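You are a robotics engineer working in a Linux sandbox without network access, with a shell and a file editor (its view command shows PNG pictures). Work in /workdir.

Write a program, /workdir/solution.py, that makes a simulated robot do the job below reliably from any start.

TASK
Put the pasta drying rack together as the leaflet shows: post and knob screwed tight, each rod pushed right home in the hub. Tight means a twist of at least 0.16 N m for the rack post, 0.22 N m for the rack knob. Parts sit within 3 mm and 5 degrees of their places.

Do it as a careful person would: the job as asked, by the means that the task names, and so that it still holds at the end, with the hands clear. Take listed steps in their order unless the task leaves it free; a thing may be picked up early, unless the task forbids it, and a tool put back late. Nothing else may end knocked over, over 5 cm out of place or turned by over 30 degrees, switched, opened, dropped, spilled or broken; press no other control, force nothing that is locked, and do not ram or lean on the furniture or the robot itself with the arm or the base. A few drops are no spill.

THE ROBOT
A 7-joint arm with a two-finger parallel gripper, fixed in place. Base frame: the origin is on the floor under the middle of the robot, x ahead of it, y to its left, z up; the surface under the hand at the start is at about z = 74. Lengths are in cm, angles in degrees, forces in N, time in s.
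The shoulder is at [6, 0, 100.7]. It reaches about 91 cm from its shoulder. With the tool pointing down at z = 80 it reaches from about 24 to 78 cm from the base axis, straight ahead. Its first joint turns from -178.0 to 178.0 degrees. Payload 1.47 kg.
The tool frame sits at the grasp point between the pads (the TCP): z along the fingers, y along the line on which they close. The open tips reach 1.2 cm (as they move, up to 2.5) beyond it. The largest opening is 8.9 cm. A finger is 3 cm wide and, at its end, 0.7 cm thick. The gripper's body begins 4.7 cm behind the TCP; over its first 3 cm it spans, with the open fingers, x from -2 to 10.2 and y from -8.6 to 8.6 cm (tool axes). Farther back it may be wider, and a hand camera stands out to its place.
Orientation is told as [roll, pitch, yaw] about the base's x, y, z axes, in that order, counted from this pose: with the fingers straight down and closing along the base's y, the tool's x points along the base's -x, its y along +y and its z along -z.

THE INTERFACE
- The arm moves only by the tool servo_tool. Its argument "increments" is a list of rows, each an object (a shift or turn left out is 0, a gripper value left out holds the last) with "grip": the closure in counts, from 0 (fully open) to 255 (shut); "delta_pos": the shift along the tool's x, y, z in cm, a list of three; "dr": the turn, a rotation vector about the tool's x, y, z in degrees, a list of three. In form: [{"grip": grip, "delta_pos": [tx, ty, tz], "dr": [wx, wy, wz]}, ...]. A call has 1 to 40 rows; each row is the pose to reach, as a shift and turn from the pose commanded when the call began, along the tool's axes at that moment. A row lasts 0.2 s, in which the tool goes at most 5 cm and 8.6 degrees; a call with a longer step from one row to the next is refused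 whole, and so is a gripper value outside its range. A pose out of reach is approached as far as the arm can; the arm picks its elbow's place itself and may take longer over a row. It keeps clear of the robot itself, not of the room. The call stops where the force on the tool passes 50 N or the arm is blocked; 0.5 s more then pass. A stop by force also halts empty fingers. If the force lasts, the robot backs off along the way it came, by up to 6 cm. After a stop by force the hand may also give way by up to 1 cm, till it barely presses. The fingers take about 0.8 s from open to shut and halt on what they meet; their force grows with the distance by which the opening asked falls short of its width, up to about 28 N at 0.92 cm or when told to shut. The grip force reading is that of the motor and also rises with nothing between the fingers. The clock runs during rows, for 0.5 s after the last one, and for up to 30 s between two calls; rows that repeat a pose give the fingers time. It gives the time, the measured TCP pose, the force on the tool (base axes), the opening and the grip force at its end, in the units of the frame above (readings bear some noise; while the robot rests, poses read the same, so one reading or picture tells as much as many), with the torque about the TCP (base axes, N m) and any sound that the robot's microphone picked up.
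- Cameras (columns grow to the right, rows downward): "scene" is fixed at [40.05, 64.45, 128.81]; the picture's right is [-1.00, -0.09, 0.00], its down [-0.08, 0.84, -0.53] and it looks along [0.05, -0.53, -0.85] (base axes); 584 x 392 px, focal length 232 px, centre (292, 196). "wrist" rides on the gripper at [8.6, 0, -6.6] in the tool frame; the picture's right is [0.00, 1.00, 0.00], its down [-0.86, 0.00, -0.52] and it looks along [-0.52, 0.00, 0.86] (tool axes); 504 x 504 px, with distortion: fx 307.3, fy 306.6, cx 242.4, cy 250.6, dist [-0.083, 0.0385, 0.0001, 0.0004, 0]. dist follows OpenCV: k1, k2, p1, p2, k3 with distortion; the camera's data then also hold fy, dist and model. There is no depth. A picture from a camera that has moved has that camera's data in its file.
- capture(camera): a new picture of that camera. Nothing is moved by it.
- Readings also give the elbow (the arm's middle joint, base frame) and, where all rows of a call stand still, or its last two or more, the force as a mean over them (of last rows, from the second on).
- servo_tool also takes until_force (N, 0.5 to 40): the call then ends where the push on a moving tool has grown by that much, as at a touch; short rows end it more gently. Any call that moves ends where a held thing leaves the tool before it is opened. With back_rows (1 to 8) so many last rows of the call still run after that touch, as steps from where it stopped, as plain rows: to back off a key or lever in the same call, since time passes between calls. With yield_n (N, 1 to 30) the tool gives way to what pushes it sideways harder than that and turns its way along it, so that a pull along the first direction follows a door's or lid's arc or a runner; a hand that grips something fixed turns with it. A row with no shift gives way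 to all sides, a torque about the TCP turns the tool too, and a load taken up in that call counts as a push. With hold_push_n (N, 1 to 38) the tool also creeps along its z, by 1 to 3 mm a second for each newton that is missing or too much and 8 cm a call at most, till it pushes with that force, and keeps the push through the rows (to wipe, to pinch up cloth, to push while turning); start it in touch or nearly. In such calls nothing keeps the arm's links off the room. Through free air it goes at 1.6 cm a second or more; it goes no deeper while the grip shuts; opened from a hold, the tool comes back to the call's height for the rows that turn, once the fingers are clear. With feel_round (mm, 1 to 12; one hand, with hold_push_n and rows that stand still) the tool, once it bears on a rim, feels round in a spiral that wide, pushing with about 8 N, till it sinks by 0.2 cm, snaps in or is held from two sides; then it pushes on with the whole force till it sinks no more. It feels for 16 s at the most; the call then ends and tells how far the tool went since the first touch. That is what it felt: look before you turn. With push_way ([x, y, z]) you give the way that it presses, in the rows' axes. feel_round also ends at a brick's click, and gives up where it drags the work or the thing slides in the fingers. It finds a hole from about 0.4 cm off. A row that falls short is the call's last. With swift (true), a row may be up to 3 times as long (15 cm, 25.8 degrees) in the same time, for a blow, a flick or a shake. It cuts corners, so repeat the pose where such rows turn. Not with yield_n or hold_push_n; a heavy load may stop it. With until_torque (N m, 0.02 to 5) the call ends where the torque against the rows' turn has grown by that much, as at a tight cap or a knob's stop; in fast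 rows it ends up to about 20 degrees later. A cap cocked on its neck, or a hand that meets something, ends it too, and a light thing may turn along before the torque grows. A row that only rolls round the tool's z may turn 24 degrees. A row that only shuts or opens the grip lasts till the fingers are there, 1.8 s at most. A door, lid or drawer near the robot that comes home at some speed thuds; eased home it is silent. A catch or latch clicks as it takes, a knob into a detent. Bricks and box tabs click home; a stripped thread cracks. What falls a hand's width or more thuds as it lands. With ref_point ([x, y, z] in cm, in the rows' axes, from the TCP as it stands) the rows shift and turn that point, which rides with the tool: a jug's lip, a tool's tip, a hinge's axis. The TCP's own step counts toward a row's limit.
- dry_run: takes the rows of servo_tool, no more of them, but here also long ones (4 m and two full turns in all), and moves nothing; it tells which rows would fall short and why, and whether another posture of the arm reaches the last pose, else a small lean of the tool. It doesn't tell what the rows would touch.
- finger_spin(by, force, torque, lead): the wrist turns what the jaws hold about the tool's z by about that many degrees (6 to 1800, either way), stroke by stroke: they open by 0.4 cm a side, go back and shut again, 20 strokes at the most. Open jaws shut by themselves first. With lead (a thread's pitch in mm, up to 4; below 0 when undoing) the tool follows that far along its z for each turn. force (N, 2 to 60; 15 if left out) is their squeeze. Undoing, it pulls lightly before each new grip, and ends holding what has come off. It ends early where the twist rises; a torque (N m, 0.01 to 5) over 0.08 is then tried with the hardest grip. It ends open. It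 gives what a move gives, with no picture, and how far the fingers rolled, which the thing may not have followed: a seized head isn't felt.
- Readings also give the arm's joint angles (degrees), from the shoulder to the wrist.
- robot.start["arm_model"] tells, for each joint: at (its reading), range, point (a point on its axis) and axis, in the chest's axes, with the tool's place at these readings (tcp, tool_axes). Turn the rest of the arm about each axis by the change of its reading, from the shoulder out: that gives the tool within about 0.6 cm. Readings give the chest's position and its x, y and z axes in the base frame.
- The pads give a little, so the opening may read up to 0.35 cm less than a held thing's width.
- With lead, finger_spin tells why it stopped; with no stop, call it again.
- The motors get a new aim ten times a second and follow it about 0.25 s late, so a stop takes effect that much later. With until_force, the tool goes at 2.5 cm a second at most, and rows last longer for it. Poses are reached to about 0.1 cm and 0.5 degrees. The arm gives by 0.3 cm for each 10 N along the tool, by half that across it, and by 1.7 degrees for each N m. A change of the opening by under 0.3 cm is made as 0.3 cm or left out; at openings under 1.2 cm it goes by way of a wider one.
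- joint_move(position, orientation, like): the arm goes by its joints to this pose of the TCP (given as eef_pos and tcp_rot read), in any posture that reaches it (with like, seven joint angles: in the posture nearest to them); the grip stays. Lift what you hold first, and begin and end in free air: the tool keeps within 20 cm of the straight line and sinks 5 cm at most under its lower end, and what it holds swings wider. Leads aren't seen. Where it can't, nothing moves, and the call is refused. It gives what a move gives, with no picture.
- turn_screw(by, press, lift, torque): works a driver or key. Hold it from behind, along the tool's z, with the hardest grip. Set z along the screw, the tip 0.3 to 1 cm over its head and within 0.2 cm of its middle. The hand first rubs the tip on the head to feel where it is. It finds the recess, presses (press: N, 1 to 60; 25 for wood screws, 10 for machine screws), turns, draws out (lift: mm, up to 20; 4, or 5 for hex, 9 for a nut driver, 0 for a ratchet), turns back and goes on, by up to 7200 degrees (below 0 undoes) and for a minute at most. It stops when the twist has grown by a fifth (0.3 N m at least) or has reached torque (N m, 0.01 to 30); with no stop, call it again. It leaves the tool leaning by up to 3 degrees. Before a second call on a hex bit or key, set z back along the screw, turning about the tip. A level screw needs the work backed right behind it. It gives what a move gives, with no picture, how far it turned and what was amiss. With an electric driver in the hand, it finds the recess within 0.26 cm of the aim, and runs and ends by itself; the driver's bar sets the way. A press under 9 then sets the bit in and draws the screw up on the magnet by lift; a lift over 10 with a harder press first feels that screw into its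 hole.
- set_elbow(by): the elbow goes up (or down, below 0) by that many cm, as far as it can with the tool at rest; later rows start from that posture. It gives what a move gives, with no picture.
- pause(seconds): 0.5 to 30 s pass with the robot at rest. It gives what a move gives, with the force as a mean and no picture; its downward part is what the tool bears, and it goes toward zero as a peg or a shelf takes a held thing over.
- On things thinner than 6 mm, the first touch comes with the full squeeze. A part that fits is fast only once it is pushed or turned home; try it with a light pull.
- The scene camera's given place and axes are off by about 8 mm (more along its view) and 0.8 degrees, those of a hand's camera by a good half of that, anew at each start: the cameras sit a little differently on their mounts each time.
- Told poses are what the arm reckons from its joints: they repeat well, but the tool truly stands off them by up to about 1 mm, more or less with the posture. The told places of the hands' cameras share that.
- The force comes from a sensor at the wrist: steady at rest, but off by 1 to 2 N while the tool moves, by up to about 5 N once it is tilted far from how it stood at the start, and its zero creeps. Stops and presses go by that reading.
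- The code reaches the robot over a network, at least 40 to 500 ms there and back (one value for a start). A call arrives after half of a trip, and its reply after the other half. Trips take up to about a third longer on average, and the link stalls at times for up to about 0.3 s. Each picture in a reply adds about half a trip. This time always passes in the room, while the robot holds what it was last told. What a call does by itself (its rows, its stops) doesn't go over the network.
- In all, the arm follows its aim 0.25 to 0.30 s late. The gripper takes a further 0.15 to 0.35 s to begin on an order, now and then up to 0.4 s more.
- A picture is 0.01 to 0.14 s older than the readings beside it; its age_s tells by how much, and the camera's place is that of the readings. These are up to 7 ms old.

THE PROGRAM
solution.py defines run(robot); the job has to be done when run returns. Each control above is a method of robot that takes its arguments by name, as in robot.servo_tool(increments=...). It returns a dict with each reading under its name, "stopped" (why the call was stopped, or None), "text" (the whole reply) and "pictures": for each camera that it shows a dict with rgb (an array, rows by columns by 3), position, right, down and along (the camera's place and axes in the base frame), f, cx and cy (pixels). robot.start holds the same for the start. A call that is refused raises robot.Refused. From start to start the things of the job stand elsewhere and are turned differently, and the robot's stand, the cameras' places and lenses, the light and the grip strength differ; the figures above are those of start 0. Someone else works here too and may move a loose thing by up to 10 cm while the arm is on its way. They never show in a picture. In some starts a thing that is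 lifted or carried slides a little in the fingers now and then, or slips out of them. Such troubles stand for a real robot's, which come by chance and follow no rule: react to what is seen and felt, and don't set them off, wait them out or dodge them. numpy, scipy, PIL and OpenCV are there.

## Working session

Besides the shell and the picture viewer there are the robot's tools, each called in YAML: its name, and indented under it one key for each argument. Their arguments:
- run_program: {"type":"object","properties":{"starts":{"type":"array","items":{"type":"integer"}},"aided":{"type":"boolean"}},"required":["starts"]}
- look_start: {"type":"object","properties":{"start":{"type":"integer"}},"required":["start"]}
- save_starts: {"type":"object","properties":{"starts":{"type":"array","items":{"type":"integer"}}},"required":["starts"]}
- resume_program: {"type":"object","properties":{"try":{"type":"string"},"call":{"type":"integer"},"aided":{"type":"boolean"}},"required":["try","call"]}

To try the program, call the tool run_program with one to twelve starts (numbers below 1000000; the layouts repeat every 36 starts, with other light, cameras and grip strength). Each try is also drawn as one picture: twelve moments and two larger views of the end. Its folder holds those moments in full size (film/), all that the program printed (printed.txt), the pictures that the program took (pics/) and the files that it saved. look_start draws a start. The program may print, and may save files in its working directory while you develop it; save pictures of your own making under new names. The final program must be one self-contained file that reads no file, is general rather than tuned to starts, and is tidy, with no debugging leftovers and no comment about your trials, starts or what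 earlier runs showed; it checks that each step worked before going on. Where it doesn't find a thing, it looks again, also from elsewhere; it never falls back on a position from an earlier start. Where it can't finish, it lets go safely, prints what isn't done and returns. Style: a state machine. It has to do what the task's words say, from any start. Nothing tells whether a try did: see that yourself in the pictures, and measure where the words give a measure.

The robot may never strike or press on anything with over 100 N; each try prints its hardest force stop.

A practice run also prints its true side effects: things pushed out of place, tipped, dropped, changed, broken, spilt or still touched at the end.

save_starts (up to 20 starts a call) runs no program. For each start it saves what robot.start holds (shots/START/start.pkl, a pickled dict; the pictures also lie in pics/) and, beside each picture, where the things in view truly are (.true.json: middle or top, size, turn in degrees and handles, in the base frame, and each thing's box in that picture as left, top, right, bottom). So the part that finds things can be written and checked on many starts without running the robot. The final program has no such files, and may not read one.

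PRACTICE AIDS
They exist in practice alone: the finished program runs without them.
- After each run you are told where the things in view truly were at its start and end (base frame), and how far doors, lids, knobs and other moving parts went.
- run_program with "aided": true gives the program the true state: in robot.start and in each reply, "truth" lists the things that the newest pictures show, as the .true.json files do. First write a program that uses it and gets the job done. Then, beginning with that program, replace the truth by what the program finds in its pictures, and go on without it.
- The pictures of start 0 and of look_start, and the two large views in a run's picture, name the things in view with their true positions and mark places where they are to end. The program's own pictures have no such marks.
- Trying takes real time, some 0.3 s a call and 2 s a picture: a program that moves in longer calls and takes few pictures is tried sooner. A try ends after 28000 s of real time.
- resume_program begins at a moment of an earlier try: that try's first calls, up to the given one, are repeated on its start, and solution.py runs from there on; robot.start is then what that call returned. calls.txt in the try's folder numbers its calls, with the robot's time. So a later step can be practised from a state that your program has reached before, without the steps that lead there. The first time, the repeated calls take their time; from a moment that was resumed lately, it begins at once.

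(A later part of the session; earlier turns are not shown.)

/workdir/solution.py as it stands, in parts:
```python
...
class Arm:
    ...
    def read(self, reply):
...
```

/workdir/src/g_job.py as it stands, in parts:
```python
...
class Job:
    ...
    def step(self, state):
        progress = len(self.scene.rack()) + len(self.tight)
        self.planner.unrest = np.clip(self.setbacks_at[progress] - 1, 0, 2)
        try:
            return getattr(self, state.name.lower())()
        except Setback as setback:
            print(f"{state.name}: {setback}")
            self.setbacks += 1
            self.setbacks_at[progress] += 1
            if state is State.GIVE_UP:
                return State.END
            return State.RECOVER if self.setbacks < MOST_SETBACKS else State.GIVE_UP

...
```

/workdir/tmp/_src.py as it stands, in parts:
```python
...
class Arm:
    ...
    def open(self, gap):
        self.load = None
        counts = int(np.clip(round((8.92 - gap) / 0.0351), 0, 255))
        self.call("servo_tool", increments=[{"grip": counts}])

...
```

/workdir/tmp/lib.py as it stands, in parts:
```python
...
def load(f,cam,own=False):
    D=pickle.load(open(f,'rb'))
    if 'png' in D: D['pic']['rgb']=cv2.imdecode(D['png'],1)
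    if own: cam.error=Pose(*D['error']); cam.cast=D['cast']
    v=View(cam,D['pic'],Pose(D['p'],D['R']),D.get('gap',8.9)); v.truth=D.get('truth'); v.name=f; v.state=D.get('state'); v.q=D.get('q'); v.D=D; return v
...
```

```bash
cd /workdir && ls shots | wc -l && cat > tmp/sp.py <<'E'
import pickle,glob,numpy as np
for f in sorted(glob.glob('/workdir/shots/*/start.pkl'),key=lambda f:int(f.split('/')[-2])):
    s=pickle.load(open(f,'rb'))
    print(f.split('/')[-2],np.round(s['joint angles']).astype(int),np.round(s['eef_pos']),np.round(s['tcp_rot']),np.round(s['elbow']))
E
python3 tmp/sp.py; sed -n 276,420p runs/029_start115/printed.txt | grep -v "jm \|fit foot\|fit post\|fit hub" | cut -c1-150 | head -120
```

```text
36
0 [  54   -9    0  113    0   76 -126] [ 31.  35. 105.] [0. 0. 0.] [  6.   0. 130.]
1 [-97 -50  65 123  44  86 132] [46. -7. 99.] [ 0. -0.  0.] [ 13.  20. 121.]
2 [  44  -11  -10  118   -2   72 -145] [ 41.  23. 103.] [0. 0. 0.] [  6.  -1. 131.]
3 [  54  -14  -20  116   -5   78 -144] [ 41.  22. 106.] [0. 0. 0.] [  6.  -3. 130.]
4 [-52 -12  30 116   6  74 156] [ 46. -14. 103.] [ 0.  0. -0.] [  7.   3. 130.]
5 [-82 -51  45 122  34  98 136] [ 39.  -5. 108.] [0. 0. 0.] [  7.  21. 122.]
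6 [  76  -26   -1  131    0   75 -104] [ 15.  34. 103.] [0. 0. 0.] [  4.  -8. 129.]
7 [  44    2    3  106    0   72 -133] [ 39.  35. 102.] [ 0.  0. -0.] [ 10.   4. 130.]
8 [  65  -34  -28  121  -15   89 -138] [ 36.  14. 110.] [0. 0. 0.] [  3. -12. 128.]
9 [  48    2    0   99    0   79 -132] [ 39.  37. 106.] [0. 0. 0.] [ 10.   5. 130.]
10 [-94 -48  61 117  40  91 138] [ 46.  -5. 104.] [0. 0. 0.] [ 12.  20. 122.]
11 [  88  -29  -57  122  -24   76 -139] [ 44.  14. 102.] [-0.  0.  0.] [ 10. -12. 128.]
12 [  70  -37  -36  126  -21   86 -139] [ 38.  11. 107.] [0. 0. 0.] [  4. -14. 127.]
13 [  33    1    3  105    0   74 -144] [ 45.  28. 103.] [ 0.  0. -0.] [ 11.   3. 130.]
14 [  42  -12   -3  110   -1   82 -140] [ 38.  26. 109.] [-0.  0.  0.] [  5.  -1. 130.]
15 [  63   -3    1  100    0   84 -116] [ 26.  41. 109.] [0. 0. 0.] [  8.   3. 130.]
16 [  62  -33  -29  128  -16   82 -141] [ 37.  13. 106.] [0. 0. 0.] [  2. -12. 128.]
17 [  51  -25    0  128    0   77 -128] [ 28.  28. 105.] [0. 0. 0.] [  1.  -6. 129.]
18 [  74  -49  -48  118  -34   98 -147] [ 41.  -2. 109.] [0. 0. 0.] [  4. -20. 123.]
19 [  28    0    2  110    0   70 -150] [ 47.  24. 101.] [0. 0. 0.] [ 10.   3. 130.]
20 [  57  -14    2  126    0   68 -122] [ 27.  35. 100.] [0. 0. 0.] [  5.  -1. 130.]
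21 [  74    7    1  104    0   70 -105] [ 20.  49. 100.] [0. 0. 0.] [  8.   8. 129.]
22 [  58  -32  -26  139  -14   70 -140] [36. 15. 99.] [0. 0. 0.] [  2. -11. 128.]
23 [-100  -44   61  118   37   88  131] [ 45. -11. 104.] [ 0. -0.  0.] [ 14.  17. 124.]
24 [  77   -6    2  113    0   73 -101] [ 14.  44. 103.] [0. 0. 0.] [  6.   2. 130.]
25 [  33   -6   -1  106    0   80 -148] [ 44.  24. 107.] [0. 0. 0.] [  8.   1. 130.]
26 [  77  -17   -1  122    0   75 -103] [ 15.  38. 104.] [0. 0. 0.] [  5.  -4. 130.]
27 [-39 -16  13 117   4  78 152] [ 43. -17. 106.] [0. 0. 0.] [  5.   3. 130.]
28 [  67   -6    2  114    0   73 -111] [ 22.  42. 103.] [0. 0. 0.] [  7.   2. 130.]
29 [-98 -50  64 121  43  88 132] [ 46.  -7. 101.] [0. 0. 0.] [ 13.  20. 121.]
30 [-99 -48  64 122  42  85 131] [ 45.  -9. 100.] [ 0. -0.  0.] [ 14.  19. 122.]
31 [  24    2    9  110    0   68 -147] [ 46.  26. 100.] [ 0.  0. -0.] [ 11.   3. 130.]
32 [-89 -52  46 121  34  99 129] [ 38.  -8. 109.] [-0.  0.  0.] [ 10.  21. 122.]
33 [  40   -7    0  107    0   80 -140] [ 40.  28. 108.] [0. 0. 0.] [  7.   1. 130.]
34 [  36    1    2  102    0   77 -142] [ 44.  30. 105.] [0. 0. 0.] [ 11.   4. 130.]
35 [  65  -12    1  113    0   78 -114] [ 23.  38. 107.] [0. 0. 0.] [  5.  -1. 131.]
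    fit rod v84 s0.93 [57.64 37.34 76.54] tilt 89.7 az 26.4 err [-0.06 -0.06 -0.06] tilt 90 yaw 116
    fit rod v85 s0.84 [57.69 37.37 81.49] tilt 89.7 az 26.4 err [-0.01  0.07 -0.01] tilt 90 yaw 116
    track rod v85 s0.89 [57.7  37.37 81.62] tilt 91.0 az 26.4 err [-0.    0.07  0.12] tilt 90 yaw 116
      load moved [-0.01 -0.01 -0.01] 0.1 deg
MOUNT call 287 t=700 cpu=56
    fit rod v86 s0.93 [64.85  3.18 99.92] tilt 90.1 az -67.6 err [0.05 0.08 0.02] tilt 90 yaw 24
      load moved [-0.01  0.   -0.01] 0.0 deg
    fit rod v87 s0.93 [64.57  3.82 96.86] tilt 90.1 az -67.6 err [-0.03  0.02 -0.04] tilt 90 yaw 24
      load moved [ 0.01 -0.    0.  ] 0.0 deg
    #295 [64.14, 4.9, 98.21] F [0.2, 1.6, 0.1] gap 0.97 ["stopped in row 15: touch 
    #296 [63.98, 5.24, 98.2] F [0.4, 1.3, 0.1] gap 0.97 ["stopped in row 8: touch 
    #297 [63.81, 5.76, 98.21] F [1.1, 0.8, -0.1] gap 0.97 ["stopped in row 8: touch 
    #298 [63.66, 6.11, 98.22] F [0.8, 2.0, 0.0] gap 0.97 ["stopped in row 6: touch 
    #299 [63.62, 6.12, 98.18] F [1.0, 2.2, 0.0] gap 0.97 ["stopped in row 5: touch 
    pushed rod short 0.95
    fit rod v88 s0.94 [64.63  3.78 96.66] tilt 90.1 az -67.9 err [ 0.03 -0.02 -0.04] tilt 90 yaw 24
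      load moved [-0.   -0.01 -0.  ] 0.0 deg
    #304 [64.17, 4.73, 98.02] F [-0.4, 0.0, 0.8] gap 0.97 ["stopped in row 12: touch 
    #305 [64.18, 4.72, 98.07] F [-0.5, -0.1, 0.6] gap 0.97 ["stopped in row 5: touch 
    pushed rod short 2.46
    fit rod v89 s0.94 [64.58  3.79 97.  ] tilt 90.2 az -67.6 err [-0.02  0.09 -0.1 ] tilt 91 yaw 24
      load moved [ 0.   -0.   -0.01] 0.0 deg
    #310 [64.17, 4.74, 98.28] F [-0.7, 0.1, -1.2] gap 0.97 ["stopped in row 13: touch 
    #311 [64.14, 4.74, 98.3] F [0.6, -0.1, -1.2] gap 0.97 ["stopped in row 5: touch 
    pushed rod short 2.43
    fit rod v90 s0.90 [64.43  3.71 96.95] tilt 89.5 az -67.5 err [-0.07  0.01 -0.05] tilt 90 yaw 21
      load moved [0.   0.   0.02] 0.1 deg
    #316 [64.18, 4.4, 98.13] F [-0.4, -0.4, 0.2] gap 0.97 ["stopped in row 11: touch 
    #317 [64.16, 4.39, 98.14] F [0.0, -0.4, 0.0] gap 0.97 ["stopped in row 5: touch 
    pushed rod short 2.75
    fit rod v91 s0.93 [64.7   3.83 96.8 ] tilt 89.9 az -68.0 err [-0.    0.03 -0.1 ] tilt 90 yaw 23
      load moved [-0.    0.    0.01] 0.0 deg
    #322 [63.87, 5.91, 98.19] F [-0.9, 1.4, -1.6] gap 0.97 ["stopped in row 23: touch 
    #323 [63.84, 5.93, 98.22] F [-0.8, 1.5, -0.7] gap 0.97 ["stopped in row 4: touch 
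    pushed rod short 1.20
    fit rod v92 s0.91 [64.58  3.82 96.48] tilt 89.8 az -67.6 err [-0.02  0.02 -0.02] tilt 90 yaw 22
      load moved [0.   0.   0.07] 0.4 deg
    #328 [64.24, 4.4, 97.9] F [-0.6, -0.5, 0.2] gap 0.97 ["stopped in row 11: touch 
    #329 [64.22, 4.39, 97.92] F [-0.3, -0.6, -0.1] gap 0.97 ["stopped in row 4: touch 
    pushed rod short 2.77
    fit rod v93 s0.94 [64.53  3.77 97.18] tilt 90.1 az -68.1 err [ 0.03  0.07 -0.02] tilt 90 yaw 23
      load moved [0.   0.   0.01] 0.1 deg
    #334 [64.31, 4.4, 98.58] F [-0.2, -0.3, 0.1] gap 0.97 ["stopped in row 11: touch 
    #335 [64.31, 4.4, 98.57] F [-0.4, -0.5, 0.0] gap 0.97 ["stopped in row 4: touch 
    pushed rod short 2.79
    fit rod v94 s0.90 [64.44  3.75 96.71] tilt 90.1 az -67.6 err [-0.06  0.05  0.01] tilt 90 yaw 24
      load moved [0.   0.   0.01] 0.0 deg
    #340 [64.1, 4.36, 97.96] F [-0.2, -0.3, -0.2] gap 0.97 ["stopped in row 11: touch 
    #341 [64.1, 4.36, 97.96] F [-0.2, -0.7, -0.3] gap 0.97 ["stopped in row 5: touch 
    pushed rod short 2.74
    fit rod v95 s0.93 [64.74  3.9  97.04] tilt 90.1 az -67.6 err [ 0.04 -0.   -0.06] tilt 90 yaw 24
      load moved [-0.  0. -0.] 0.0 deg
    #346 [63.9, 5.81, 98.27] F [-1.0, 0.9, -1.6] gap 0.97 ["stopped in row 23: touch 
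    #347 [63.75, 6.12, 98.28] F [-0.7, 1.2, -1.7] gap 0.97 ["stopped in row 6: touch 
    #348 [63.71, 6.24, 98.27] F [-0.5, 1.2, -1.7] gap 0.97 ["stopped in row 4: touch 
    #349 [63.41, 7.06, 98.31] F [-0.5, -0.8, -0.9] gap 0.97 ["stopped in row 13: touch 
    pushed rod short 0.00
    track rod v96 s0.58 [63.11  6.88 96.61] tilt 92.1 az -65.5 err [-0.29 -0.02  0.01] tilt 92 yaw 30
LOCATE call 352 t=795 cpu=57
    identify rod v98 s0.90 [55.9  40.96 76.53] tilt 89.8 az 26.1 err [-0.    0.06 -0.07] tilt 90 yaw 116
    plan mount grip [-1.34  0.    8.5 ] lean -90 open 2.6 cost 0.0 0.2 0.6 [39 41  0 78  0 61 13] [  7  -5   0 115   0  70 134]
PICK call 358 t=802 cpu=58
    track rod v99 s0.97 [55.89 40.93 76.52] tilt 89.6 az 26.4 err [-0.01  0.03 -0.08] tilt 90 yaw 116
    fit rod v100 s0.93 [55.88 40.93 76.52] tilt 89.7 az 26.4 err [-0.02  0.03 -0.08] tilt 90 yaw 116
    fit rod v101 s0.94 [55.92 40.98 81.6 ] tilt 89.9 az 26.5 err [-0.08 -0.02 -0.1 ] tilt 90 yaw 116
      load moved [-0.   -0.01 -0.06] 0.3 deg
MOUNT call 367 t=817 cpu=58
    fit rod v102 s0.93 [50.97  5.14 99.98] tilt 90.2 az -127.8 err [-0.03  0.04 -0.12] tilt 90 yaw -37
      load moved [-0.    0.   -0.01] 0.0 deg
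    fit rod v103 s0.94 [51.39  5.5  96.84] tilt 90.2 az -127.8 err [-0.01  0.   -0.06] tilt 90 yaw -37
      load moved [-0.  0.  0.] 0.0 deg
    #374 [53.65, 8.29, 98.1] F [-0.3, -1.5, 0.0] gap 0.97 ["stopped in row 38: touch 
    pushed rod short -0.08
    track rod v104 s0.95 [53.57  8.23 96.62] tilt 92.2 az -128.2 err [-0.03  0.03  0.02] tilt 92 yaw -29
LOCATE call 377 t=838 cpu=59
    identify rod v106 s0.82 [54.12 44.5  76.51] tilt 89.8 az 26.1 err [-0.08 -0.   -0.09] tilt 90 yaw 116
    plan mount grip [-1.34  0.    8.5 ] lean -90 open 2.6 cost 0.0 0.2 0.7 [43 43  0 74  0 62 17] [ 5 44  0 50 19 82 11]
PICK call 383 t=846 cpu=59
    track rod v107 s0.97 [54.11 44.46 76.51] tilt 89.7 az 26.4 err [-0.09 -0.04 -0.09] tilt 90 yaw 116
    fit rod v108 s0.92 [54.11 44.48 76.51] tilt 89.8 az 26.4 err [-0.09 -0.02 -0.09] tilt 90 yaw 116
    fit rod v109 s0.89 [54.14 44.42 81.56] tilt 89.9 az 26.4 err [-0.06  0.02 -0.04] tilt 90 yaw 116
      load moved [ 0.02 -0.01 -0.03] 0.2 deg
MOUNT call 392 t=862 cpu=60
    fit rod v110 s0.90 [73.34 14.19 99.96] tilt 89.7 az -7.8 err [-0.06 -0.01  0.36] tilt 90 yaw 82
      load moved [ 0.01 -0.    0.06] 0.2 deg
    fit rod v111 s0.95 [72.67 14.36 96.79] tilt 90.0 az -7.8 err [-0.03  0.06 -0.01] tilt 90 yaw 83
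```

```bash
cd /workdir && cat src/[a-h]_*.py > solution.py && python3 -c "import ast;ast.parse(open('solution.py').read())" && wc -l solution.py && grep -n -i "truth\|open(\|pickle\|debug\|start [0-9]\|trial\|earlier\|TODO\|sleep" solution.py; awk 'length>118' solution.py | wc -l; python3 -m pyflakes solution.py 2>&1 | head; grep -n "#" solution.py; cat src/b_things.py
```

```text
1682 solution.py
144:            todo = np.flatnonzero(~reached)
145:            if not len(todo):
147:            at, facing, points, directions = self.forward(q[todo])
148:            twist = Rotation.from_matrix(R[todo] @ facing.transpose(0, 2, 1)).as_rotvec()
149:            error = np.hstack([(p[todo] - at) / 30, twist])
150:            reached[todo] = norm(error) < 1e-3
156:            q[todo] += np.degrees(step / np.maximum(1, np.abs(step).max(1, keepdims=True) / 0.5))
877:    def open(self, gap):
1287:            self.arm.open(WIDE_OPEN)
1398:        self.arm.open(min(WIDE_OPEN, self.arm.gap + 1.4))
1440:                arm.open(grip.opening)
1507:        arm.open(grip.opening)
1537:        arm.open(grip.opening)
1591:        arm.open(grip.opening)
1640:        arm.open(grip.opening)
0
python3.13: No module named pyflakes
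706:# Heights of the parts' places over the table; then the distances from its place, along its axis,
707:# at which a part meets the rack and at which it comes to rest before it is screwed down.
1012:# Where the fingers may take each part: (low, high, radius, heights in the order of preference).
1017:# The leans, with their costs, at which a part is put on the rack.
1215:# Twists (N m): the one aimed at, then the least that will do; and the grips for screwing.
1220:# Where a seat is felt for: offsets along the pads, where the camera tells least, and across them.
1281:    # Looking
1366:    # Handling
1456:    # States


TABLE = 74.0
BOARD = TABLE + 0.9


@dataclass(eq=False)
class Shape:
    """A turned part: drums (low, high, radius, rounding) along its z, from its underside."""
    name: str
    drums: tuple
    wooden: bool = True

    def __post_init__(self):
        self.length = max(drum[1] for drum in self.drums)
        self.radius = max(drum[2] for drum in self.drums)


FOOT = Shape("foot", ((0, 3.5, 9.0, 0.3), (3.5, 5.0, 0.4, 0.05)), wooden=False)
POST = Shape("post", ((0, 18.0, 1.5, 0.12), (17, 22.25, 0.7, 0.1), (22, 23.6, 0.38, 0.05)))
HUB = Shape("hub", ((0, 2.6, 4.19, 0.16), (2, 4.42, 1.95, 0.22)))
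KNOB = Shape("knob", ((0, 2, 1.2, 0.14), (1.46, 3.53, 1.7, 0.67)))
ROD = Shape("rod", ((0, 17.0, 0.5, 0.1),))
CUP = Shape("cup", ((0, 3.0, 2.5, 0.05),), wooden=False)
SHOULDER = Shape("shoulder", ((0, 40.0, 8.0, 4.0),), wooden=False)


class Thing:
    """A shape in a pose; support tells how much of its outline the pictures bore out."""

    def __init__(self, shape, pose, support=0.0):
        self.shape, self.pose, self.support = shape, pose, support
        self.middle = pose.p + pose.z * shape.length / 2
        self.bound = np.hypot(shape.length / 2, shape.radius)

    @classmethod
    def around(cls, shape, middle, axis=UP):
        return cls(shape, Pose(middle - unit(axis) * shape.length / 2, axes(axis)))

    def carried(self, frame):
        return Thing(self.shape, frame @ self.pose, self.support)

    def flipped(self):
        """The thing turned end for end, with its widest drum where it is now."""
        low, high, _, _ = max(self.shape.drums, key=lambda drum: drum[2])
        return Thing(self.shape, self.pose @ Pose(UP * (low + high), np.diag([1.0, -1.0, -1.0])))

    def distance(self, points):
        local = self.pose.local(points)
        r, h = np.hypot(local[..., 0], local[..., 1]), local[..., 2]
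        nearest = np.inf
        for low, high, radius, rounding in self.shape.drums:
            a = r - radius + rounding
            b = np.abs(h - (low + high) / 2) - (high - low) / 2 + rounding
            gap = np.hypot(np.maximum(a, 0), np.maximum(b, 0)) + np.minimum(np.maximum(a, b), 0)
            nearest = np.minimum(nearest, gap - rounding)
        return nearest

    def lowest(self):
        slope = self.pose.z[2]
        return self.pose.p[2] + min(
            min((low + rounding) * slope, (high - rounding) * slope) - rounding
            - (radius - rounding) * np.sqrt(max(0, 1 - slope ** 2))
            for low, high, radius, rounding in self.shape.drums)

    def resting(self, level):
        return Thing(self.shape, self.pose.shifted(UP * (level - self.lowest())))

    def settled(self):
        """The thing set plumb, or level on the table or a board, where it is so but for a hair."""
        axis, slope = self.pose.z, np.degrees(np.arcsin(abs(self.pose.z[2]) - 1e-9))
        if slope > 87:
            return Thing.around(self.shape, self.middle, UP * axis[2])
        level = Thing.around(self.shape, self.middle, axis * [1, 1, 0])
        floors = [floor for floor in (TABLE, BOARD) if slope < 1.8 and abs(level.lowest() - floor) < 0.3]
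        return level.resting(floors[0]) if floors else self

    def balls(self):
        """Balls (x, y, z, radius) that fill the thing."""
        rows = []
        for low, high, radius, _ in self.shape.drums:
            r = min(radius, (high - low) / 2)
            ring = heading(np.arange(0, 360, 36)) * (radius - r) if radius > r else np.zeros((1, 3))
            for h in np.linspace(low + r, high - r, int((high - low) / max(r, 1.0))):
                rows += [[*point, r] for point in self.pose(ring + UP * h)]
        return np.array(rows)

    def outline(self, eye, spacing):
        """Points of the drums' outlines as seen from eye, their tangents and outward normals."""
        eye = self.pose.local(eye)
        away, toward = np.hypot(eye[0], eye[1]), bearing(eye)
        parts = []
        for low, high, radius, rounding in self.shape.drums:
            r, low, high = radius - rounding, low + rounding, high - rounding
            out = heading(np.linspace(0, 360, max(24, int(6.3 * radius / spacing)), endpoint=False))
            for h, side in ((low, -1), (high, 1)):
                rim = out[(out @ eye > r) != (side * (eye[2] - h) > 0)]
                parts.append((rim * r + UP * h, np.cross(UP, rim), rim + UP * side, rounding))
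            if away > r:
                h = np.arange(low + spacing / 2, high, spacing)[:, None]
                for side in heading(toward + np.degrees(np.arccos(r / away)) * np.array([1, -1])):
                    parts.append((side * r + UP * h, UP + 0 * h, side + 0 * h, rounding))
        points, tangents, outward = (np.vstack([part[k] for part in parts]) for k in range(3))
        normals = unit(np.cross(tangents, points - eye))
        normals *= np.sign((normals * outward).sum(1))[:, None]
        points += normals * np.concatenate([[part[3]] * len(part[0]) for part in parts])[:, None]
        return self.pose(points), tangents @ self.pose.R.T, normals @ self.pose.R.T


class Box:
    def __init__(self, frame, low, high):
        low, high = np.array(low, float), np.array(high, float)
        self.pose, self.half = frame @ Pose((low + high) / 2), np.abs(high - low) / 2
        self.middle, self.bound = self.pose.p, norm(self.half)

    def distance(self, points):
        d = np.abs(self.pose.local(points)) - self.half
        return norm(np.maximum(d, 0)) + np.minimum(d.max(-1), 0)


class Leaflet:
    """A card on an easel; its pose is the middle of its lower edge, with x pointing behind it."""
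    WIDTH, DEPTH, HEIGHT, LEAN = 42.0, 19.3, 26.5, 29.0

    def __init__(self, pose):
        self.pose, self.middle, self.bound = pose, pose([10, 0, 12]), 27.0

    def distance(self, points):
        x, y, z = np.moveaxis(self.pose.local(points), -1, 0)
        cos, sin, _ = heading(self.LEAN)
        sides = [z * sin - x * cos, x - self.DEPTH, z - self.HEIGHT, np.abs(y) - self.WIDTH / 2]
        return np.maximum.reduce(sides) - 0.6


def tip_depth(gap):
    """How far the finger tips stand beyond the TCP at an opening."""
    return np.sqrt(5.5 ** 2 - (gap / 2 - 0.895) ** 2) - 3.0


def finger_boxes(tool, gap):
    tip, y = tip_depth(gap), gap / 2
    boxes = [Box(tool, (-2, -7, -9), (2.2, 7, -4.2))]
    for side in (-1, 1):
        boxes += [Box(tool, (-1.5, side * y, tip), (1.5, side * (y + 0.7), tip - 1.9)),
                  Box(tool, (-1.5, side * y, tip - 1.9), (1.5, side * (y + 1.4), tip - 4.0)),
                  Box(tool, (-1.8, side * (y + 0.3), tip - 4.0), (1.8, side * (y + 2.2), tip - 7))]
    return boxes


def hand_balls(gap):
    """Balls (x, y, z, radius) that fill the hand, its camera and the wrist, in the tool frame."""
    tip, y = tip_depth(gap), gap / 2
    rows = [[9, 0, -7.3, 3.5], [5.5, 0, -10.5, 3.5], [0, 0, -10.8, 4.6], [0, 0, -14, 5],
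            [0, 0, -18, 5.5], [0, 0, -22, 6]]
    rows += [[0, across, -6.9, 2.4] for across in (-3.6, -1.2, 1.2, 3.6)]
    for side in (-1, 1):
        rows += [[x, side * (y + 0.35), tip - back, 0.35]
                 for x in (-1.2, -0.4, 0.4, 1.2) for back in (0.3, 1.2)]
        rows += [[x, side * (y + 0.7), tip - back, 0.7] for x in (-0.9, 0, 0.9) for back in (2.5, 3.6)]
        rows += [[x, side * (y + out), tip - back, 1.0]
                 for x in (-0.8, 0.8) for out, back in ((1.1, 4.6), (2.6, 6.1))]
    return np.array(rows)


def clearance(points, radii, bodies):
    """The least gap between balls (points [..., n, 3]) and the table or the bodies."""
    gap = (points[..., 2] - TABLE - radii).min(-1)
    flat = points.reshape(-1, 3)
    low, high = flat.min(0), flat.max(0)
    for body in bodies:
        if norm(body.middle - np.clip(body.middle, low, high)) < body.bound + 10:
            gap = np.minimum(gap, (body.distance(points) - radii).min(-1))
    return gap
```

```bash
cd /workdir && cat src/c_see.py src/d_survey.py
```

```text
MOUNT = Pose([8.62, 0, -6.55], axes([-0.517, 0, 0.856], [0, 1, 0]))


def ramp(values, low, high):
    return np.clip((values - low) / (high - low), 0, 1)


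class Camera:
    """What holds for all pictures of the hand camera: its error on the mount and colour cast."""

    def __init__(self):
        self.error = Pose()
        self.cast = np.zeros(3, np.float32)


class View:
    """A picture of the hand camera."""

    def __init__(self, camera, picture, tool, gap):
        self.camera, self.lens, self.gap = camera, picture, gap
        self.rgb = np.asarray(picture["rgb"], np.float32)
        facing = axes(picture["along"], picture["right"])
        self.tool = Pose(tool.p, facing @ MOUNT.R.T)
        self.fingers = finger_boxes(self.tool, gap)

    @property
    def pose(self):
        return self.tool @ MOUNT @ self.camera.error

    def project(self, points):
        local = self.pose.local(points)
        depth = np.maximum(local[..., 2], 0.1)
        x, y = np.clip(local[..., 0] / depth, -2, 2), np.clip(local[..., 1] / depth, -2, 2)
        k1, k2, p1, p2 = self.lens["dist"][:4]
        r = x * x + y * y
        radial = 1 + k1 * r + k2 * r * r
        u = x * radial + 2 * p1 * x * y + p2 * (r + 2 * x * x)
        v = y * radial + 2 * p2 * x * y + p1 * (r + 2 * y * y)
        return np.stack([self.lens["f"] * u + self.lens["cx"],
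                         self.lens["fy"] * v + self.lens["cy"]], -1)

    def framed(self, pixels, border=4):
        rows, columns = self.rgb.shape[:2]
        return ((pixels > border) & (pixels < np.array([columns, rows]) - 1 - border)).all(-1)

    def colours(self, pixels):
        return cv2.remap(self.rgb, pixels.astype(np.float32), None, cv2.INTER_LINEAR,
                         borderMode=cv2.BORDER_REPLICATE)

    def tints(self, rgb):
        """Warmth, greenness and lightness of colours, counted from those of the table."""
        r, g, b = np.moveaxis(np.log(rgb + 6) - self.camera.cast, -1, 0)
        return r - (g + b) / 2, g - (r + b) / 2, g

    def hidden(self, points, bodies, margin=0.1):
        """Which points have one of the bodies between them and the camera."""
        eye = self.pose.p
        span, rays = norm(points - eye), unit(points - eye)
        hidden = np.zeros(len(points), bool)
        for body in bodies:
            along = rays @ (body.middle - eye)
            near = np.flatnonzero(~hidden & (norm(eye + rays * along[:, None] - body.middle)
                                             < body.bound + margin))
            t = along[near, None] + np.linspace(-1, 1, 25) * body.bound
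            t = np.clip(t, 0, span[near, None] - 2 * margin - 0.3)
            hidden[near] = (body.distance(eye + rays[near, None] * t[..., None]) < margin).any(1)
        return hidden

    def edges(self, thing, reach, bodies, inner=False):
        """For points of a thing's silhouette: the picture's edge within reach pixels of each.

        With inner, the points are those of outlines that are seen against the thing itself.
        """
        eye = self.pose.p
        points, tangents, normals = thing.outline(eye, max(norm(thing.middle - eye), 10) / 70)
        outside = points + normals * norm(points - eye)[:, None] / 120
        pixels = self.project(points)
        keep = (self.framed(pixels) & ~self.hidden(outside, [*self.fingers, *bodies])
                & (self.hidden(eye + (outside - eye) * 9, [thing], 0) == inner))
        if inner:
            keep &= ~self.hidden(outside, [thing], 0) & (thing.distance(outside) > 0)
        if keep.sum() < 8:
            return None
        points, tangents, normals, pixels = (a[keep] for a in (points, tangents, normals, pixels))
        along = unit(self.project(points + 0.01 * tangents) - pixels)
        across = along[:, ::-1] * [1, -1]
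        gain = ((self.project(points + 0.01 * normals) - pixels) * across).sum(1) / 0.01
        across *= np.sign(gain)[:, None]

        step = max(0.5, reach / 12)
        s = np.arange(-reach - 5 * step, reach + 5.5 * step, step)
        line = pixels[:, None] + s[:, None] * across[:, None]
        rgb = sum(self.colours(line + k * along[:, None]) for k in (-1.5, 0, 1.5)) / 3
        slope = norm(gaussian_filter1d(rgb, 1.5, axis=1, order=1))
        before, at, after = slope[:, 4:-6], slope[:, 5:-5], slope[:, 6:-4]
        strength = at / (at + 4) * (at > 0.8) * (at >= before) * (at > after)
        if thing.shape.wooden:
            wood = ramp(self.tints(rgb)[0], 0.02, 0.25)
            wood_or_glare = np.maximum(ramp(wood, 0, 0.3), ramp(rgb[..., 0], 235, 250))
            strength *= wood_or_glare[:, :-10] * (1 + 3 * ramp(wood[:, :-10] - wood[:, 10:], 0, 0.6))
        best = np.argmax(strength * np.exp(-0.5 * (s[5:-5] / reach) ** 2), axis=1)
        before, at, after, strength = (a[np.arange(len(best)), best] for a in (before, at, after, strength))
        peak = 0.5 * (before - after) / np.minimum(before - 2 * at + after, -1e-6)
        offset = s[5 + best] + step * np.clip(peak, -0.5, 0.5)
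        return Edges(points, normals * np.abs(gain)[:, None], across, offset, ramp(strength, 0, 0.5))


@dataclass
class Edges:
    points: np.ndarray
    gain: np.ndarray
    across: np.ndarray
    offset: np.ndarray
    weight: np.ndarray

    def slopes(self, centre, frame):
        """How the offsets change with a shift (cm) and a turn (degrees) about centre."""
        turning = np.radians(np.cross(self.points - centre, self.gain))
        return np.hstack([self.gain @ frame, turning @ frame])


def fit(thing, views, spread, frame=np.eye(3), reach=12.0, bodies=(), calibrate=False):
    """Move a thing till its silhouette lies on the edges in the views.

    spread says how far it may be off (shifts and turns along the axes of frame). With
    calibrate, the camera's error on its mount is found along with it.
    """
    spread = np.r_[spread, np.repeat([0.6, 1.0], 3) * (calibrate or 1e-4), 0.3, [0.7] * 2 * len(views)]
    moved = np.zeros(len(spread))
    for reach in np.maximum(3.0, reach * np.array([1, 1, 0.6, 0.35, 0.2, 0])[(0 if reach > 4 else 4):]):
        blocks, seen = [], []
        for k, view in enumerate(views):
            edges = view.edges(thing, reach, bodies)
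            if edges is not None:
                block = np.zeros((len(edges.offset), len(spread)))
                block[:, :6] = edges.slopes(thing.middle, frame)
                block[:, 6:12] = -edges.slopes(view.pose.p, view.pose.R)
                block[:, 12] = 1
                block[:, 13 + 2 * k:15 + 2 * k] = edges.across
                blocks.append(block)
                seen.append(edges)
        if not seen:
            return Thing(thing.shape, thing.pose)
        J = np.vstack(blocks)
        offset = np.concatenate([edges.offset for edges in seen])
        weight = np.concatenate([edges.weight for edges in seen])
        share = np.concatenate([[min(1, 25 / len(edges.weight))] * len(edges.weight) for edges in seen])
        miss = offset
        for scale in np.geomspace(reach, max(0.5, reach / 8), 6):
            weighted = J.T * weight * share / (1 + (miss / scale) ** 2) / max(1.0, reach / 6) ** 2
            step = np.linalg.solve(weighted @ J + np.diag(spread ** -2), weighted @ offset - moved / spread ** 2)
            miss = offset - J @ step
        moved[:12] += step[:12]
        pose = thing.pose.turned(rotation(frame @ step[3:6]), thing.middle).shifted(frame @ step[:3])
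        borne = (weight > 0.3) & (np.abs(miss) < 1.0)
        ends = np.abs(unit(J[:, :3] @ frame.T) @ pose.z) > 0.5
        support = borne.mean()
        if thing.shape.length > 4 * thing.shape.radius and ends.any():
            support = 0.6 * support + 0.4 * borne[ends].mean()
        thing = Thing(thing.shape, pose, float(support))
        if calibrate:
            views[0].camera.error @= Pose(step[6:9], rotation(step[9:12]))
    return thing


ON_TABLE = [1.0, 1.0, 0.01, 0.01, 0.01, 0.01]
ANYHOW = [1.0, 1.0, 1.0, 8.0, 8.0, 8.0]
GOOD, FAIR, POOR = 0.8, 0.55, 0.35


def track(thing, views, spread, frame=np.eye(3), reach=12.0, bodies=()):
    """Like fit, but where that fails it begins anew from places further off."""
    best = fit(thing, views, spread, frame, reach, bodies)
    shifts = [thing.pose.z * along for along in (1, -1, 2, -2, 3, -3)]
    shifts += [*(frame * np.minimum(spread[:3], 1.0)).T, *(-frame * np.minimum(spread[:3], 1.0)).T]
    for shift in shifts:
        if best.support < GOOD and 0.3 < norm(shift) and norm(shift @ frame / spread[:3]) < 3.5:
            other = fit(Thing(thing.shape, thing.pose.shifted(shift)), views, spread, frame, reach, bodies)
            best = other if other.support > best.support + 0.05 else best
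    return best


def woodiness(thing, views):
    """How much of a thing's axis, as far as it is in the views, shows the colour of wood."""
    points = thing.pose(UP * np.linspace(0.2, 0.85, 20)[:, None] * thing.shape.length)
    warmth = []
    for view in views:
        pixels = view.project(points)
        shown = view.framed(pixels) & ~view.hidden(points, view.fingers)
        warmth += list(view.tints(view.colours(pixels[None]))[0][0, shown])
    return np.sum(np.array(warmth) > 0.15) / max(1, len(warmth))


def likelihood(thing, views, bodies):
    """How well a fitted thing's silhouette, inner outlines and height agree with the views."""
    inner = [edges for edges in (view.edges(thing, 5, bodies, inner=True) for view in views) if edges]
    borne = np.concatenate([[], *((edges.weight > 0.3) & (np.abs(edges.offset) < 1.5) for edges in inner)])
    return thing.support + 0.5 * (borne - 0.4).sum() / (len(borne) + 30) - ramp(TABLE - thing.lowest(), 0.3, 1.3)


def identify(thing, views, bodies=()):
    """Find how a thing lies, from its rough place: upright, upside down or on its side."""
    first = fit(thing, views, ANYHOW, bodies=bodies)
    if thing.shape in (ROD, POST):
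        return first if first.support > GOOD else track(first, views, ANYHOW, bodies=bodies)
    merits = {first: likelihood(first, views, bodies) + 0.02}

    def consider(guess):
        seen = fit(guess, views, [1, 1, 1, 15, 15, 15], bodies=bodies)
        merits[seen] = likelihood(seen, views, bodies)

    for axis in (UP, -UP, *heading(np.arange(0, 360, 45)), *(heading(np.arange(0, 360, 60)) - UP)):
        if max(merits.values()) < 0.92:
            consider(Thing.around(thing.shape, thing.middle, axis))
    consider(max(merits, key=merits.get).flipped())
    return max(merits, key=merits.get)


def hole_bearing(hub, views, bodies):
    """The bearing (0 to 60) of the holes in an upright hub's rim, and how clearly they show."""
    turns, heights = np.arange(0, 360, 0.5), np.linspace(-0.9, 0.9, 19)
    out = heading(turns)
    rim = hub.pose.p + UP * (HOLE_HEIGHT - SEATS[HUB]) + out * HUB.radius
    r = np.hypot(heights[:, None], np.radians(np.arange(-15, 15.1, 0.5)) * HUB.radius)
    inside, around = ramp(HOLE_RADIUS - r, -0.03, 0.06), (r > HOLE_RADIUS + 0.05) & (r < HOLE_RADIUS + 0.35)
    pattern = around / around.sum() - inside / inside.sum()
    total, weights = 0, 1e-6
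    for view in views:
        light = view.tints(view.colours(view.project(rim + UP * heights[:, None, None])))[2]
        dark = sum(correlate1d(row, part, mode="wrap") for row, part in zip(light, pattern))
        facing = (out * unit((view.pose.p - rim) * [1, 1, 0])).sum(1)
        seen = view.framed(view.project(rim), 20) & ~view.hidden(rim + out * 0.3, [*view.fingers, *bodies], 0.6)
        weight = gaussian_filter1d(ramp(facing, 0.55, 0.95) * seen, 6, mode="wrap").reshape(6, -1)
        total, weights = total + (dark.reshape(6, -1) * weight).sum(0), weights + weight.sum(0)
    score = total / weights
    peak = np.argmax(score)
    near = np.arange(-14, 15)
    share = np.maximum(0, score[(peak + near) % len(score)] - 0.4 * score[peak]) + 1e-9
    return (peak + near @ share / share.sum()) * 0.5, float(score[peak])


def rectangle(x0, x1, half_width):
    return np.array([[x0, -half_width], [x1, -half_width], [x1, half_width], [x0, half_width]])


def circle(radius):
    return heading(np.arange(0, 360, 10))[:, :2] * radius


class Overview:
    """The tints of the table as seen from straight above, put together from several views."""
    STEP = 0.3
    CORNER = np.array([8.0, -66.0])

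    def __init__(self, views, level, bodies=()):
        cells = np.stack(np.mgrid[:325, :490], -1) * self.STEP + self.CORNER
        self.points = np.dstack([cells, np.full(cells.shape[:2], level)])
        coarse = self.points[2::5, 2::5]
        total, weights = 0, 0
        for view in views:
            pixels = view.project(self.points)
            hidden = view.hidden(coarse.reshape(-1, 3), [*view.fingers, *bodies], 0.8)
            hidden = np.kron(hidden.reshape(coarse.shape[:2]), np.ones((5, 5), bool))
            weight = (view.framed(pixels) & ~hidden) * unit(view.pose.p - self.points)[..., 2] ** 24
            total = total + np.stack(view.tints(view.colours(pixels))) * weight
            weights = weights + weight
        self.seen = weights > 0
        self.warm, self.green, self.light = (self.blurred(t / np.maximum(weights, 1e-30), 0.25) for t in total)

    def blurred(self, image, size):
        return cv2.GaussianBlur(image.astype(np.float32), (0, 0), size / self.STEP)

    def room(self, mask):
        """For each cell of a mask, how far away its border is."""
        return cv2.distanceTransform(np.pad(mask, 1).astype(np.uint8), cv2.DIST_L2, 3)[1:-1, 1:-1] * self.STEP

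    def table_tints(self):
        """The commonest tints, which are those of the bare table."""
        tints = np.stack([self.warm, self.green, self.light], -1)[self.seen][::7]
        common = np.median(tints, axis=0)
        for limit in (0.1, 0.05, 0.03):
            common = np.median(tints[norm(tints[:, :2] - common[:2]) < limit], axis=0)
        return common

    def bare(self):
        """Where the table's top is seen with nothing on it."""
        plain = (self.blurred(self.warm - self.green, 0.4) < 0.06) & (np.abs(self.blurred(self.green, 0.6)) < 0.035)
        plain = self.room(self.seen & plain & (self.light > -0.9)) > 1.0
        _, labels, stats, _ = cv2.connectedComponentsWithStats(plain.astype(np.uint8))
        return labels == 1 + np.argmax(np.r_[stats[1:, cv2.CC_STAT_AREA], 0])

    def table(self):
        inside = np.zeros(self.seen.shape, np.uint8)
        cells = cv2.findNonZero(self.bare().astype(np.uint8))
        if cells is not None:
            cv2.fillConvexPoly(inside, cv2.convexHull(cells), 1)
        return inside > 0

    def rims(self, image, contrast, where):
        """A map whose sum over a shape tells how much of its rim lies on a drop in the image."""
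        slope = np.stack(np.gradient(self.blurred(image, 0.2)))
        slope *= (where & (self.room(self.seen) > 1)) / np.maximum(np.hypot(*slope), contrast * self.STEP)
        return -(np.gradient(slope[0], axis=0) + np.gradient(slope[1], axis=1)).astype(np.float32)

    def matches(self, rims, outline, angles=(0,)):
        """For each cell: how much of an outline is borne out there at best, and at which angle."""
        size = int(norm(outline).max() / self.STEP) + 2
        length = norm(outline - np.roll(outline, 1, axis=0)).sum() / self.STEP
        scores, turns = np.zeros_like(rims), np.zeros_like(rims)
        for angle in angles:
            corners = (outline @ rotation(UP * angle)[:2, :2].T / self.STEP + size)[:, ::-1]
            shape = np.zeros((2 * size + 1, 2 * size + 1), np.uint8)
            cv2.fillPoly(shape, [np.round(corners * 16).astype(np.int32)], 1, shift=4)
            score = cv2.filter2D(rims, -1, shape.astype(np.float32) / length, borderType=cv2.BORDER_CONSTANT)
            turns[score > scores] = angle
            scores = np.maximum(scores, score)
        return scores, turns

    def best(self, matches, least, taken=()):
        """The pose of the best match that lies in none of the things taken, if it is good enough."""
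        scores, turns = matches
        cells = np.argwhere(scores > least)
        for thing in taken:
            cells = cells[thing.distance(self.points[tuple(cells.T)] * [1, 1, 0] + UP * thing.middle[2]) > 0.45]
        if not len(cells):
            return None
        cell = tuple(cells[np.argmax(scores[tuple(cells.T)])])
        return Pose(self.points[cell], rotation(UP * turns[cell]))

    def cell(self, point):
        index = np.round((point[:2] - self.CORNER) / self.STEP).astype(int)
        return tuple(np.clip(index, 0, np.array(self.seen.shape) - 1))

    def paleness(self):
        return np.minimum(self.warm, 0.1) - 1.5 * self.green + 0.3 * self.light


POST_OUTLINE = np.array([[-11.8, -1.5], [6.2, -1.5], [6.2, -0.7], [10.5, -0.7],
                         [10.5, 0.7], [6.2, 0.7], [6.2, 1.5], [-11.8, 1.5]])
# Heights of the parts' places over the table; then the distances from its place, along its axis,
# at which a part meets the rack and at which it comes to rest before it is screwed down.
SEATS = {POST: 3.57, HUB: 21.57, KNOB: 25.97}
MEETS = {POST: 1.45, HUB: 5.6, KNOB: 1.2, ROD: 2.8}
RESTS = {POST: 0.55, HUB: 0.0, KNOB: 0.7, ROD: 0.0}
HOLE_HEIGHT, HOLE_RADIUS, HOLE_END, DROOP = 22.87, 0.6, 1.4, 2.1


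class Scene:
    """What is known of the things on the table."""

    def __init__(self, shoulder):
        self.robot = Thing(SHOULDER, Pose(shoulder - UP * 32))
        self.foot = self.leaflet = self.overview = None
        self.stands, self.loose = [], []
        self.stack = []
        self.hole_bearing = 0.0
        self.filled = set()

    def home(self, shape, hole=0):
        """A part in its place on the rack."""
        base = self.foot.pose.p
        if shape is not ROD:
            return Thing(shape, Pose(base + UP * SEATS[shape]))
        out = heading(self.hole_bearing + 60 * hole)
        return Thing(ROD, Pose(base + UP * HOLE_HEIGHT + out * HOLE_END, axes(out, UP)))

    def left(self, shape, hole=0):
        """A part as it rests on the rack when it has been put on and let go."""
        return self.hanging(hole) if shape is ROD else Thing(shape, self.home(shape).pose.shifted(UP * RESTS[shape]))

    def hanging(self, hole):
        """A rod in its hole, drooping as the play lets it."""
        pose = self.home(ROD, hole).pose
        return Thing(ROD, pose.turned(rotation(-DROOP * pose.y), pose([0, 0, 1.4])))

    def rack(self):
        return [self.home(shape) for shape in self.stack] + [self.hanging(hole) for hole in self.filled]

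    def bodies(self, but=None):
        bodies = [self.robot, self.leaflet, self.foot, *self.stands, *self.loose, *self.rack()]
        return [body for body in bodies if body is not None and body is not but]

    def tall(self):
        return [body for body in (self.leaflet, *self.rack()) if body is not None]

    def read_surroundings(self, views):
        """Find the table, the leaflet, the boards and the foot."""
        warm, green, light = Overview(views, TABLE).table_tints()
        views[0].camera.cast += light + np.array([warm - green, 0, -warm - 2 * green]) * 2 / 3
        low = self.overview = Overview(views, TABLE + 0.6, self.rack())
        table = low.table()
        self.top, low.table_room = low.room(~table) < 0.7, low.room(table)

        rims = low.rims(low.paleness(), 0.05, self.top)
        found = low.best(low.matches(rims, rectangle(0, 8, Leaflet.WIDTH / 2), range(-50, 51, 2)), 0.42)
        if found:
            self.leaflet = Leaflet(found.shifted(-0.6 * UP))

        rims = low.rims(low.green + 0.2 * low.light, 0.03, self.top)
        self.stands = []
        board = low.best(low.matches(rims, rectangle(-10, 10, 11.5), range(0, 180, 2)), 0.55)
        if board:
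            self.stands += [Box(board, (-10, -11.5, -1), (10, 11.5, 0.3))]
            self.stands += [Box(board, (x - 0.5, -11, 0), (x + 0.5, 11, 2.0)) for x in (-5.5, 5.5)]
        board = low.best(low.matches(rims, rectangle(-14, 14, 6.5), range(0, 180, 2)), 0.55, self.stands[:1])
        if board:
            green = low.blurred(low.green, 1.0)
            end = max(board([[10, 0, 0.3], [-10, 0, 0.3]]), key=lambda point: green[low.cell(point)])
            cup = fit(Thing(CUP, Pose(end)), views, [0.4, 0.4, 0.01, 0.01, 0.01, 0.01], reach=5)
            self.stands += [Box(board, (-14.1, -6.6, -1), (14.1, 6.6, 0.3)), cup]

        high = Overview(views, TABLE + 3.4, [self.leaflet] if self.leaflet else [])
        found = high.best(high.matches(high.rims(high.paleness(), 0.05, self.top), circle(FOOT.radius)), 0.6)
        if found:
            self.foot = fit(Thing(FOOT, Pose(found.p - 3.4 * UP)), views, ON_TABLE, bodies=self.rack())
        return found is not None

    def read_parts(self, views):
        """Find the parts that aren't on the rack yet."""
        over = Overview(views, TABLE + 2.4, self.tall())
        light = over.rims(ramp(over.warm, 0.03, 0.25), 0.3, self.top)
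        dark = over.rims(ramp(over.warm, 0.15, 0.35) * ramp(-over.green, -0.05, 0), 0.4, self.top)
        self.loose = []
        for shape, rims, outline, angles in ((HUB, dark, circle(HUB.radius), [0]),
                                             (POST, light, POST_OUTLINE, range(0, 360, 4)),
                                             (ROD, light, rectangle(-8.5, 8.5, 0.5), range(0, 180, 3)),
                                             (KNOB, light, circle(KNOB.radius), [0])):
            missing = 6 - len(self.filled) if shape is ROD else int(shape not in self.stack)
            matches = over.matches(rims, outline, angles if missing else [])
            found, taken = [], list(self.loose)
            for _ in range(missing + 2):
                match = over.best(matches, 0.3 if shape is HUB else 0.56, taken)
                if not match or sum(thing.support > FAIR for thing in found) == missing:
                    break
                guess = Thing.around(shape, match.p, match.x if len(angles) > 1 else UP)
                thing = identify(guess, views, self.tall())
                if all(other.distance(thing.middle) > 0 for other in self.loose + found):
                    found.append(thing)
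                taken += [guess, thing]
            self.loose += sorted(found, key=lambda thing: -thing.support)[:missing]
```

```bash
cd /workdir && grep -l Traceback runs/02[2-9]*/printed.txt; sed -i 's/\btodo\b/pending/g' src/a_geom.py && python3 - <<'E'
p='/workdir/src/g_job.py'; s=open(p).read()
a='''        except Setback as setback:
            print(f"{state.name}: {setback}")'''
b='''        except (Setback, ValueError) as setback:
            print(f"{state.name}: {setback}")'''
assert s.count(a)==1
open(p,'w').write(s.replace(a,b))
E
cat src/[a-h]_*.py > solution.py && python3 -c "
import ast;ast.parse(open('solution.py').read())
import importlib.util as u; s=u.spec_from_file_location('s','solution.py'); m=u.module_from_spec(s); s.loader.exec_module(m); print(m.run)" && awk 'length>118' solution.py | wc -l; rm -rf __pycache__; cp -r src tmp/src_030; md5sum solution.py
```

```text
<function run at 0x7fdec8ffd260>
0
b3dafb62be25939cafcf23c920de0ba5  solution.py
```

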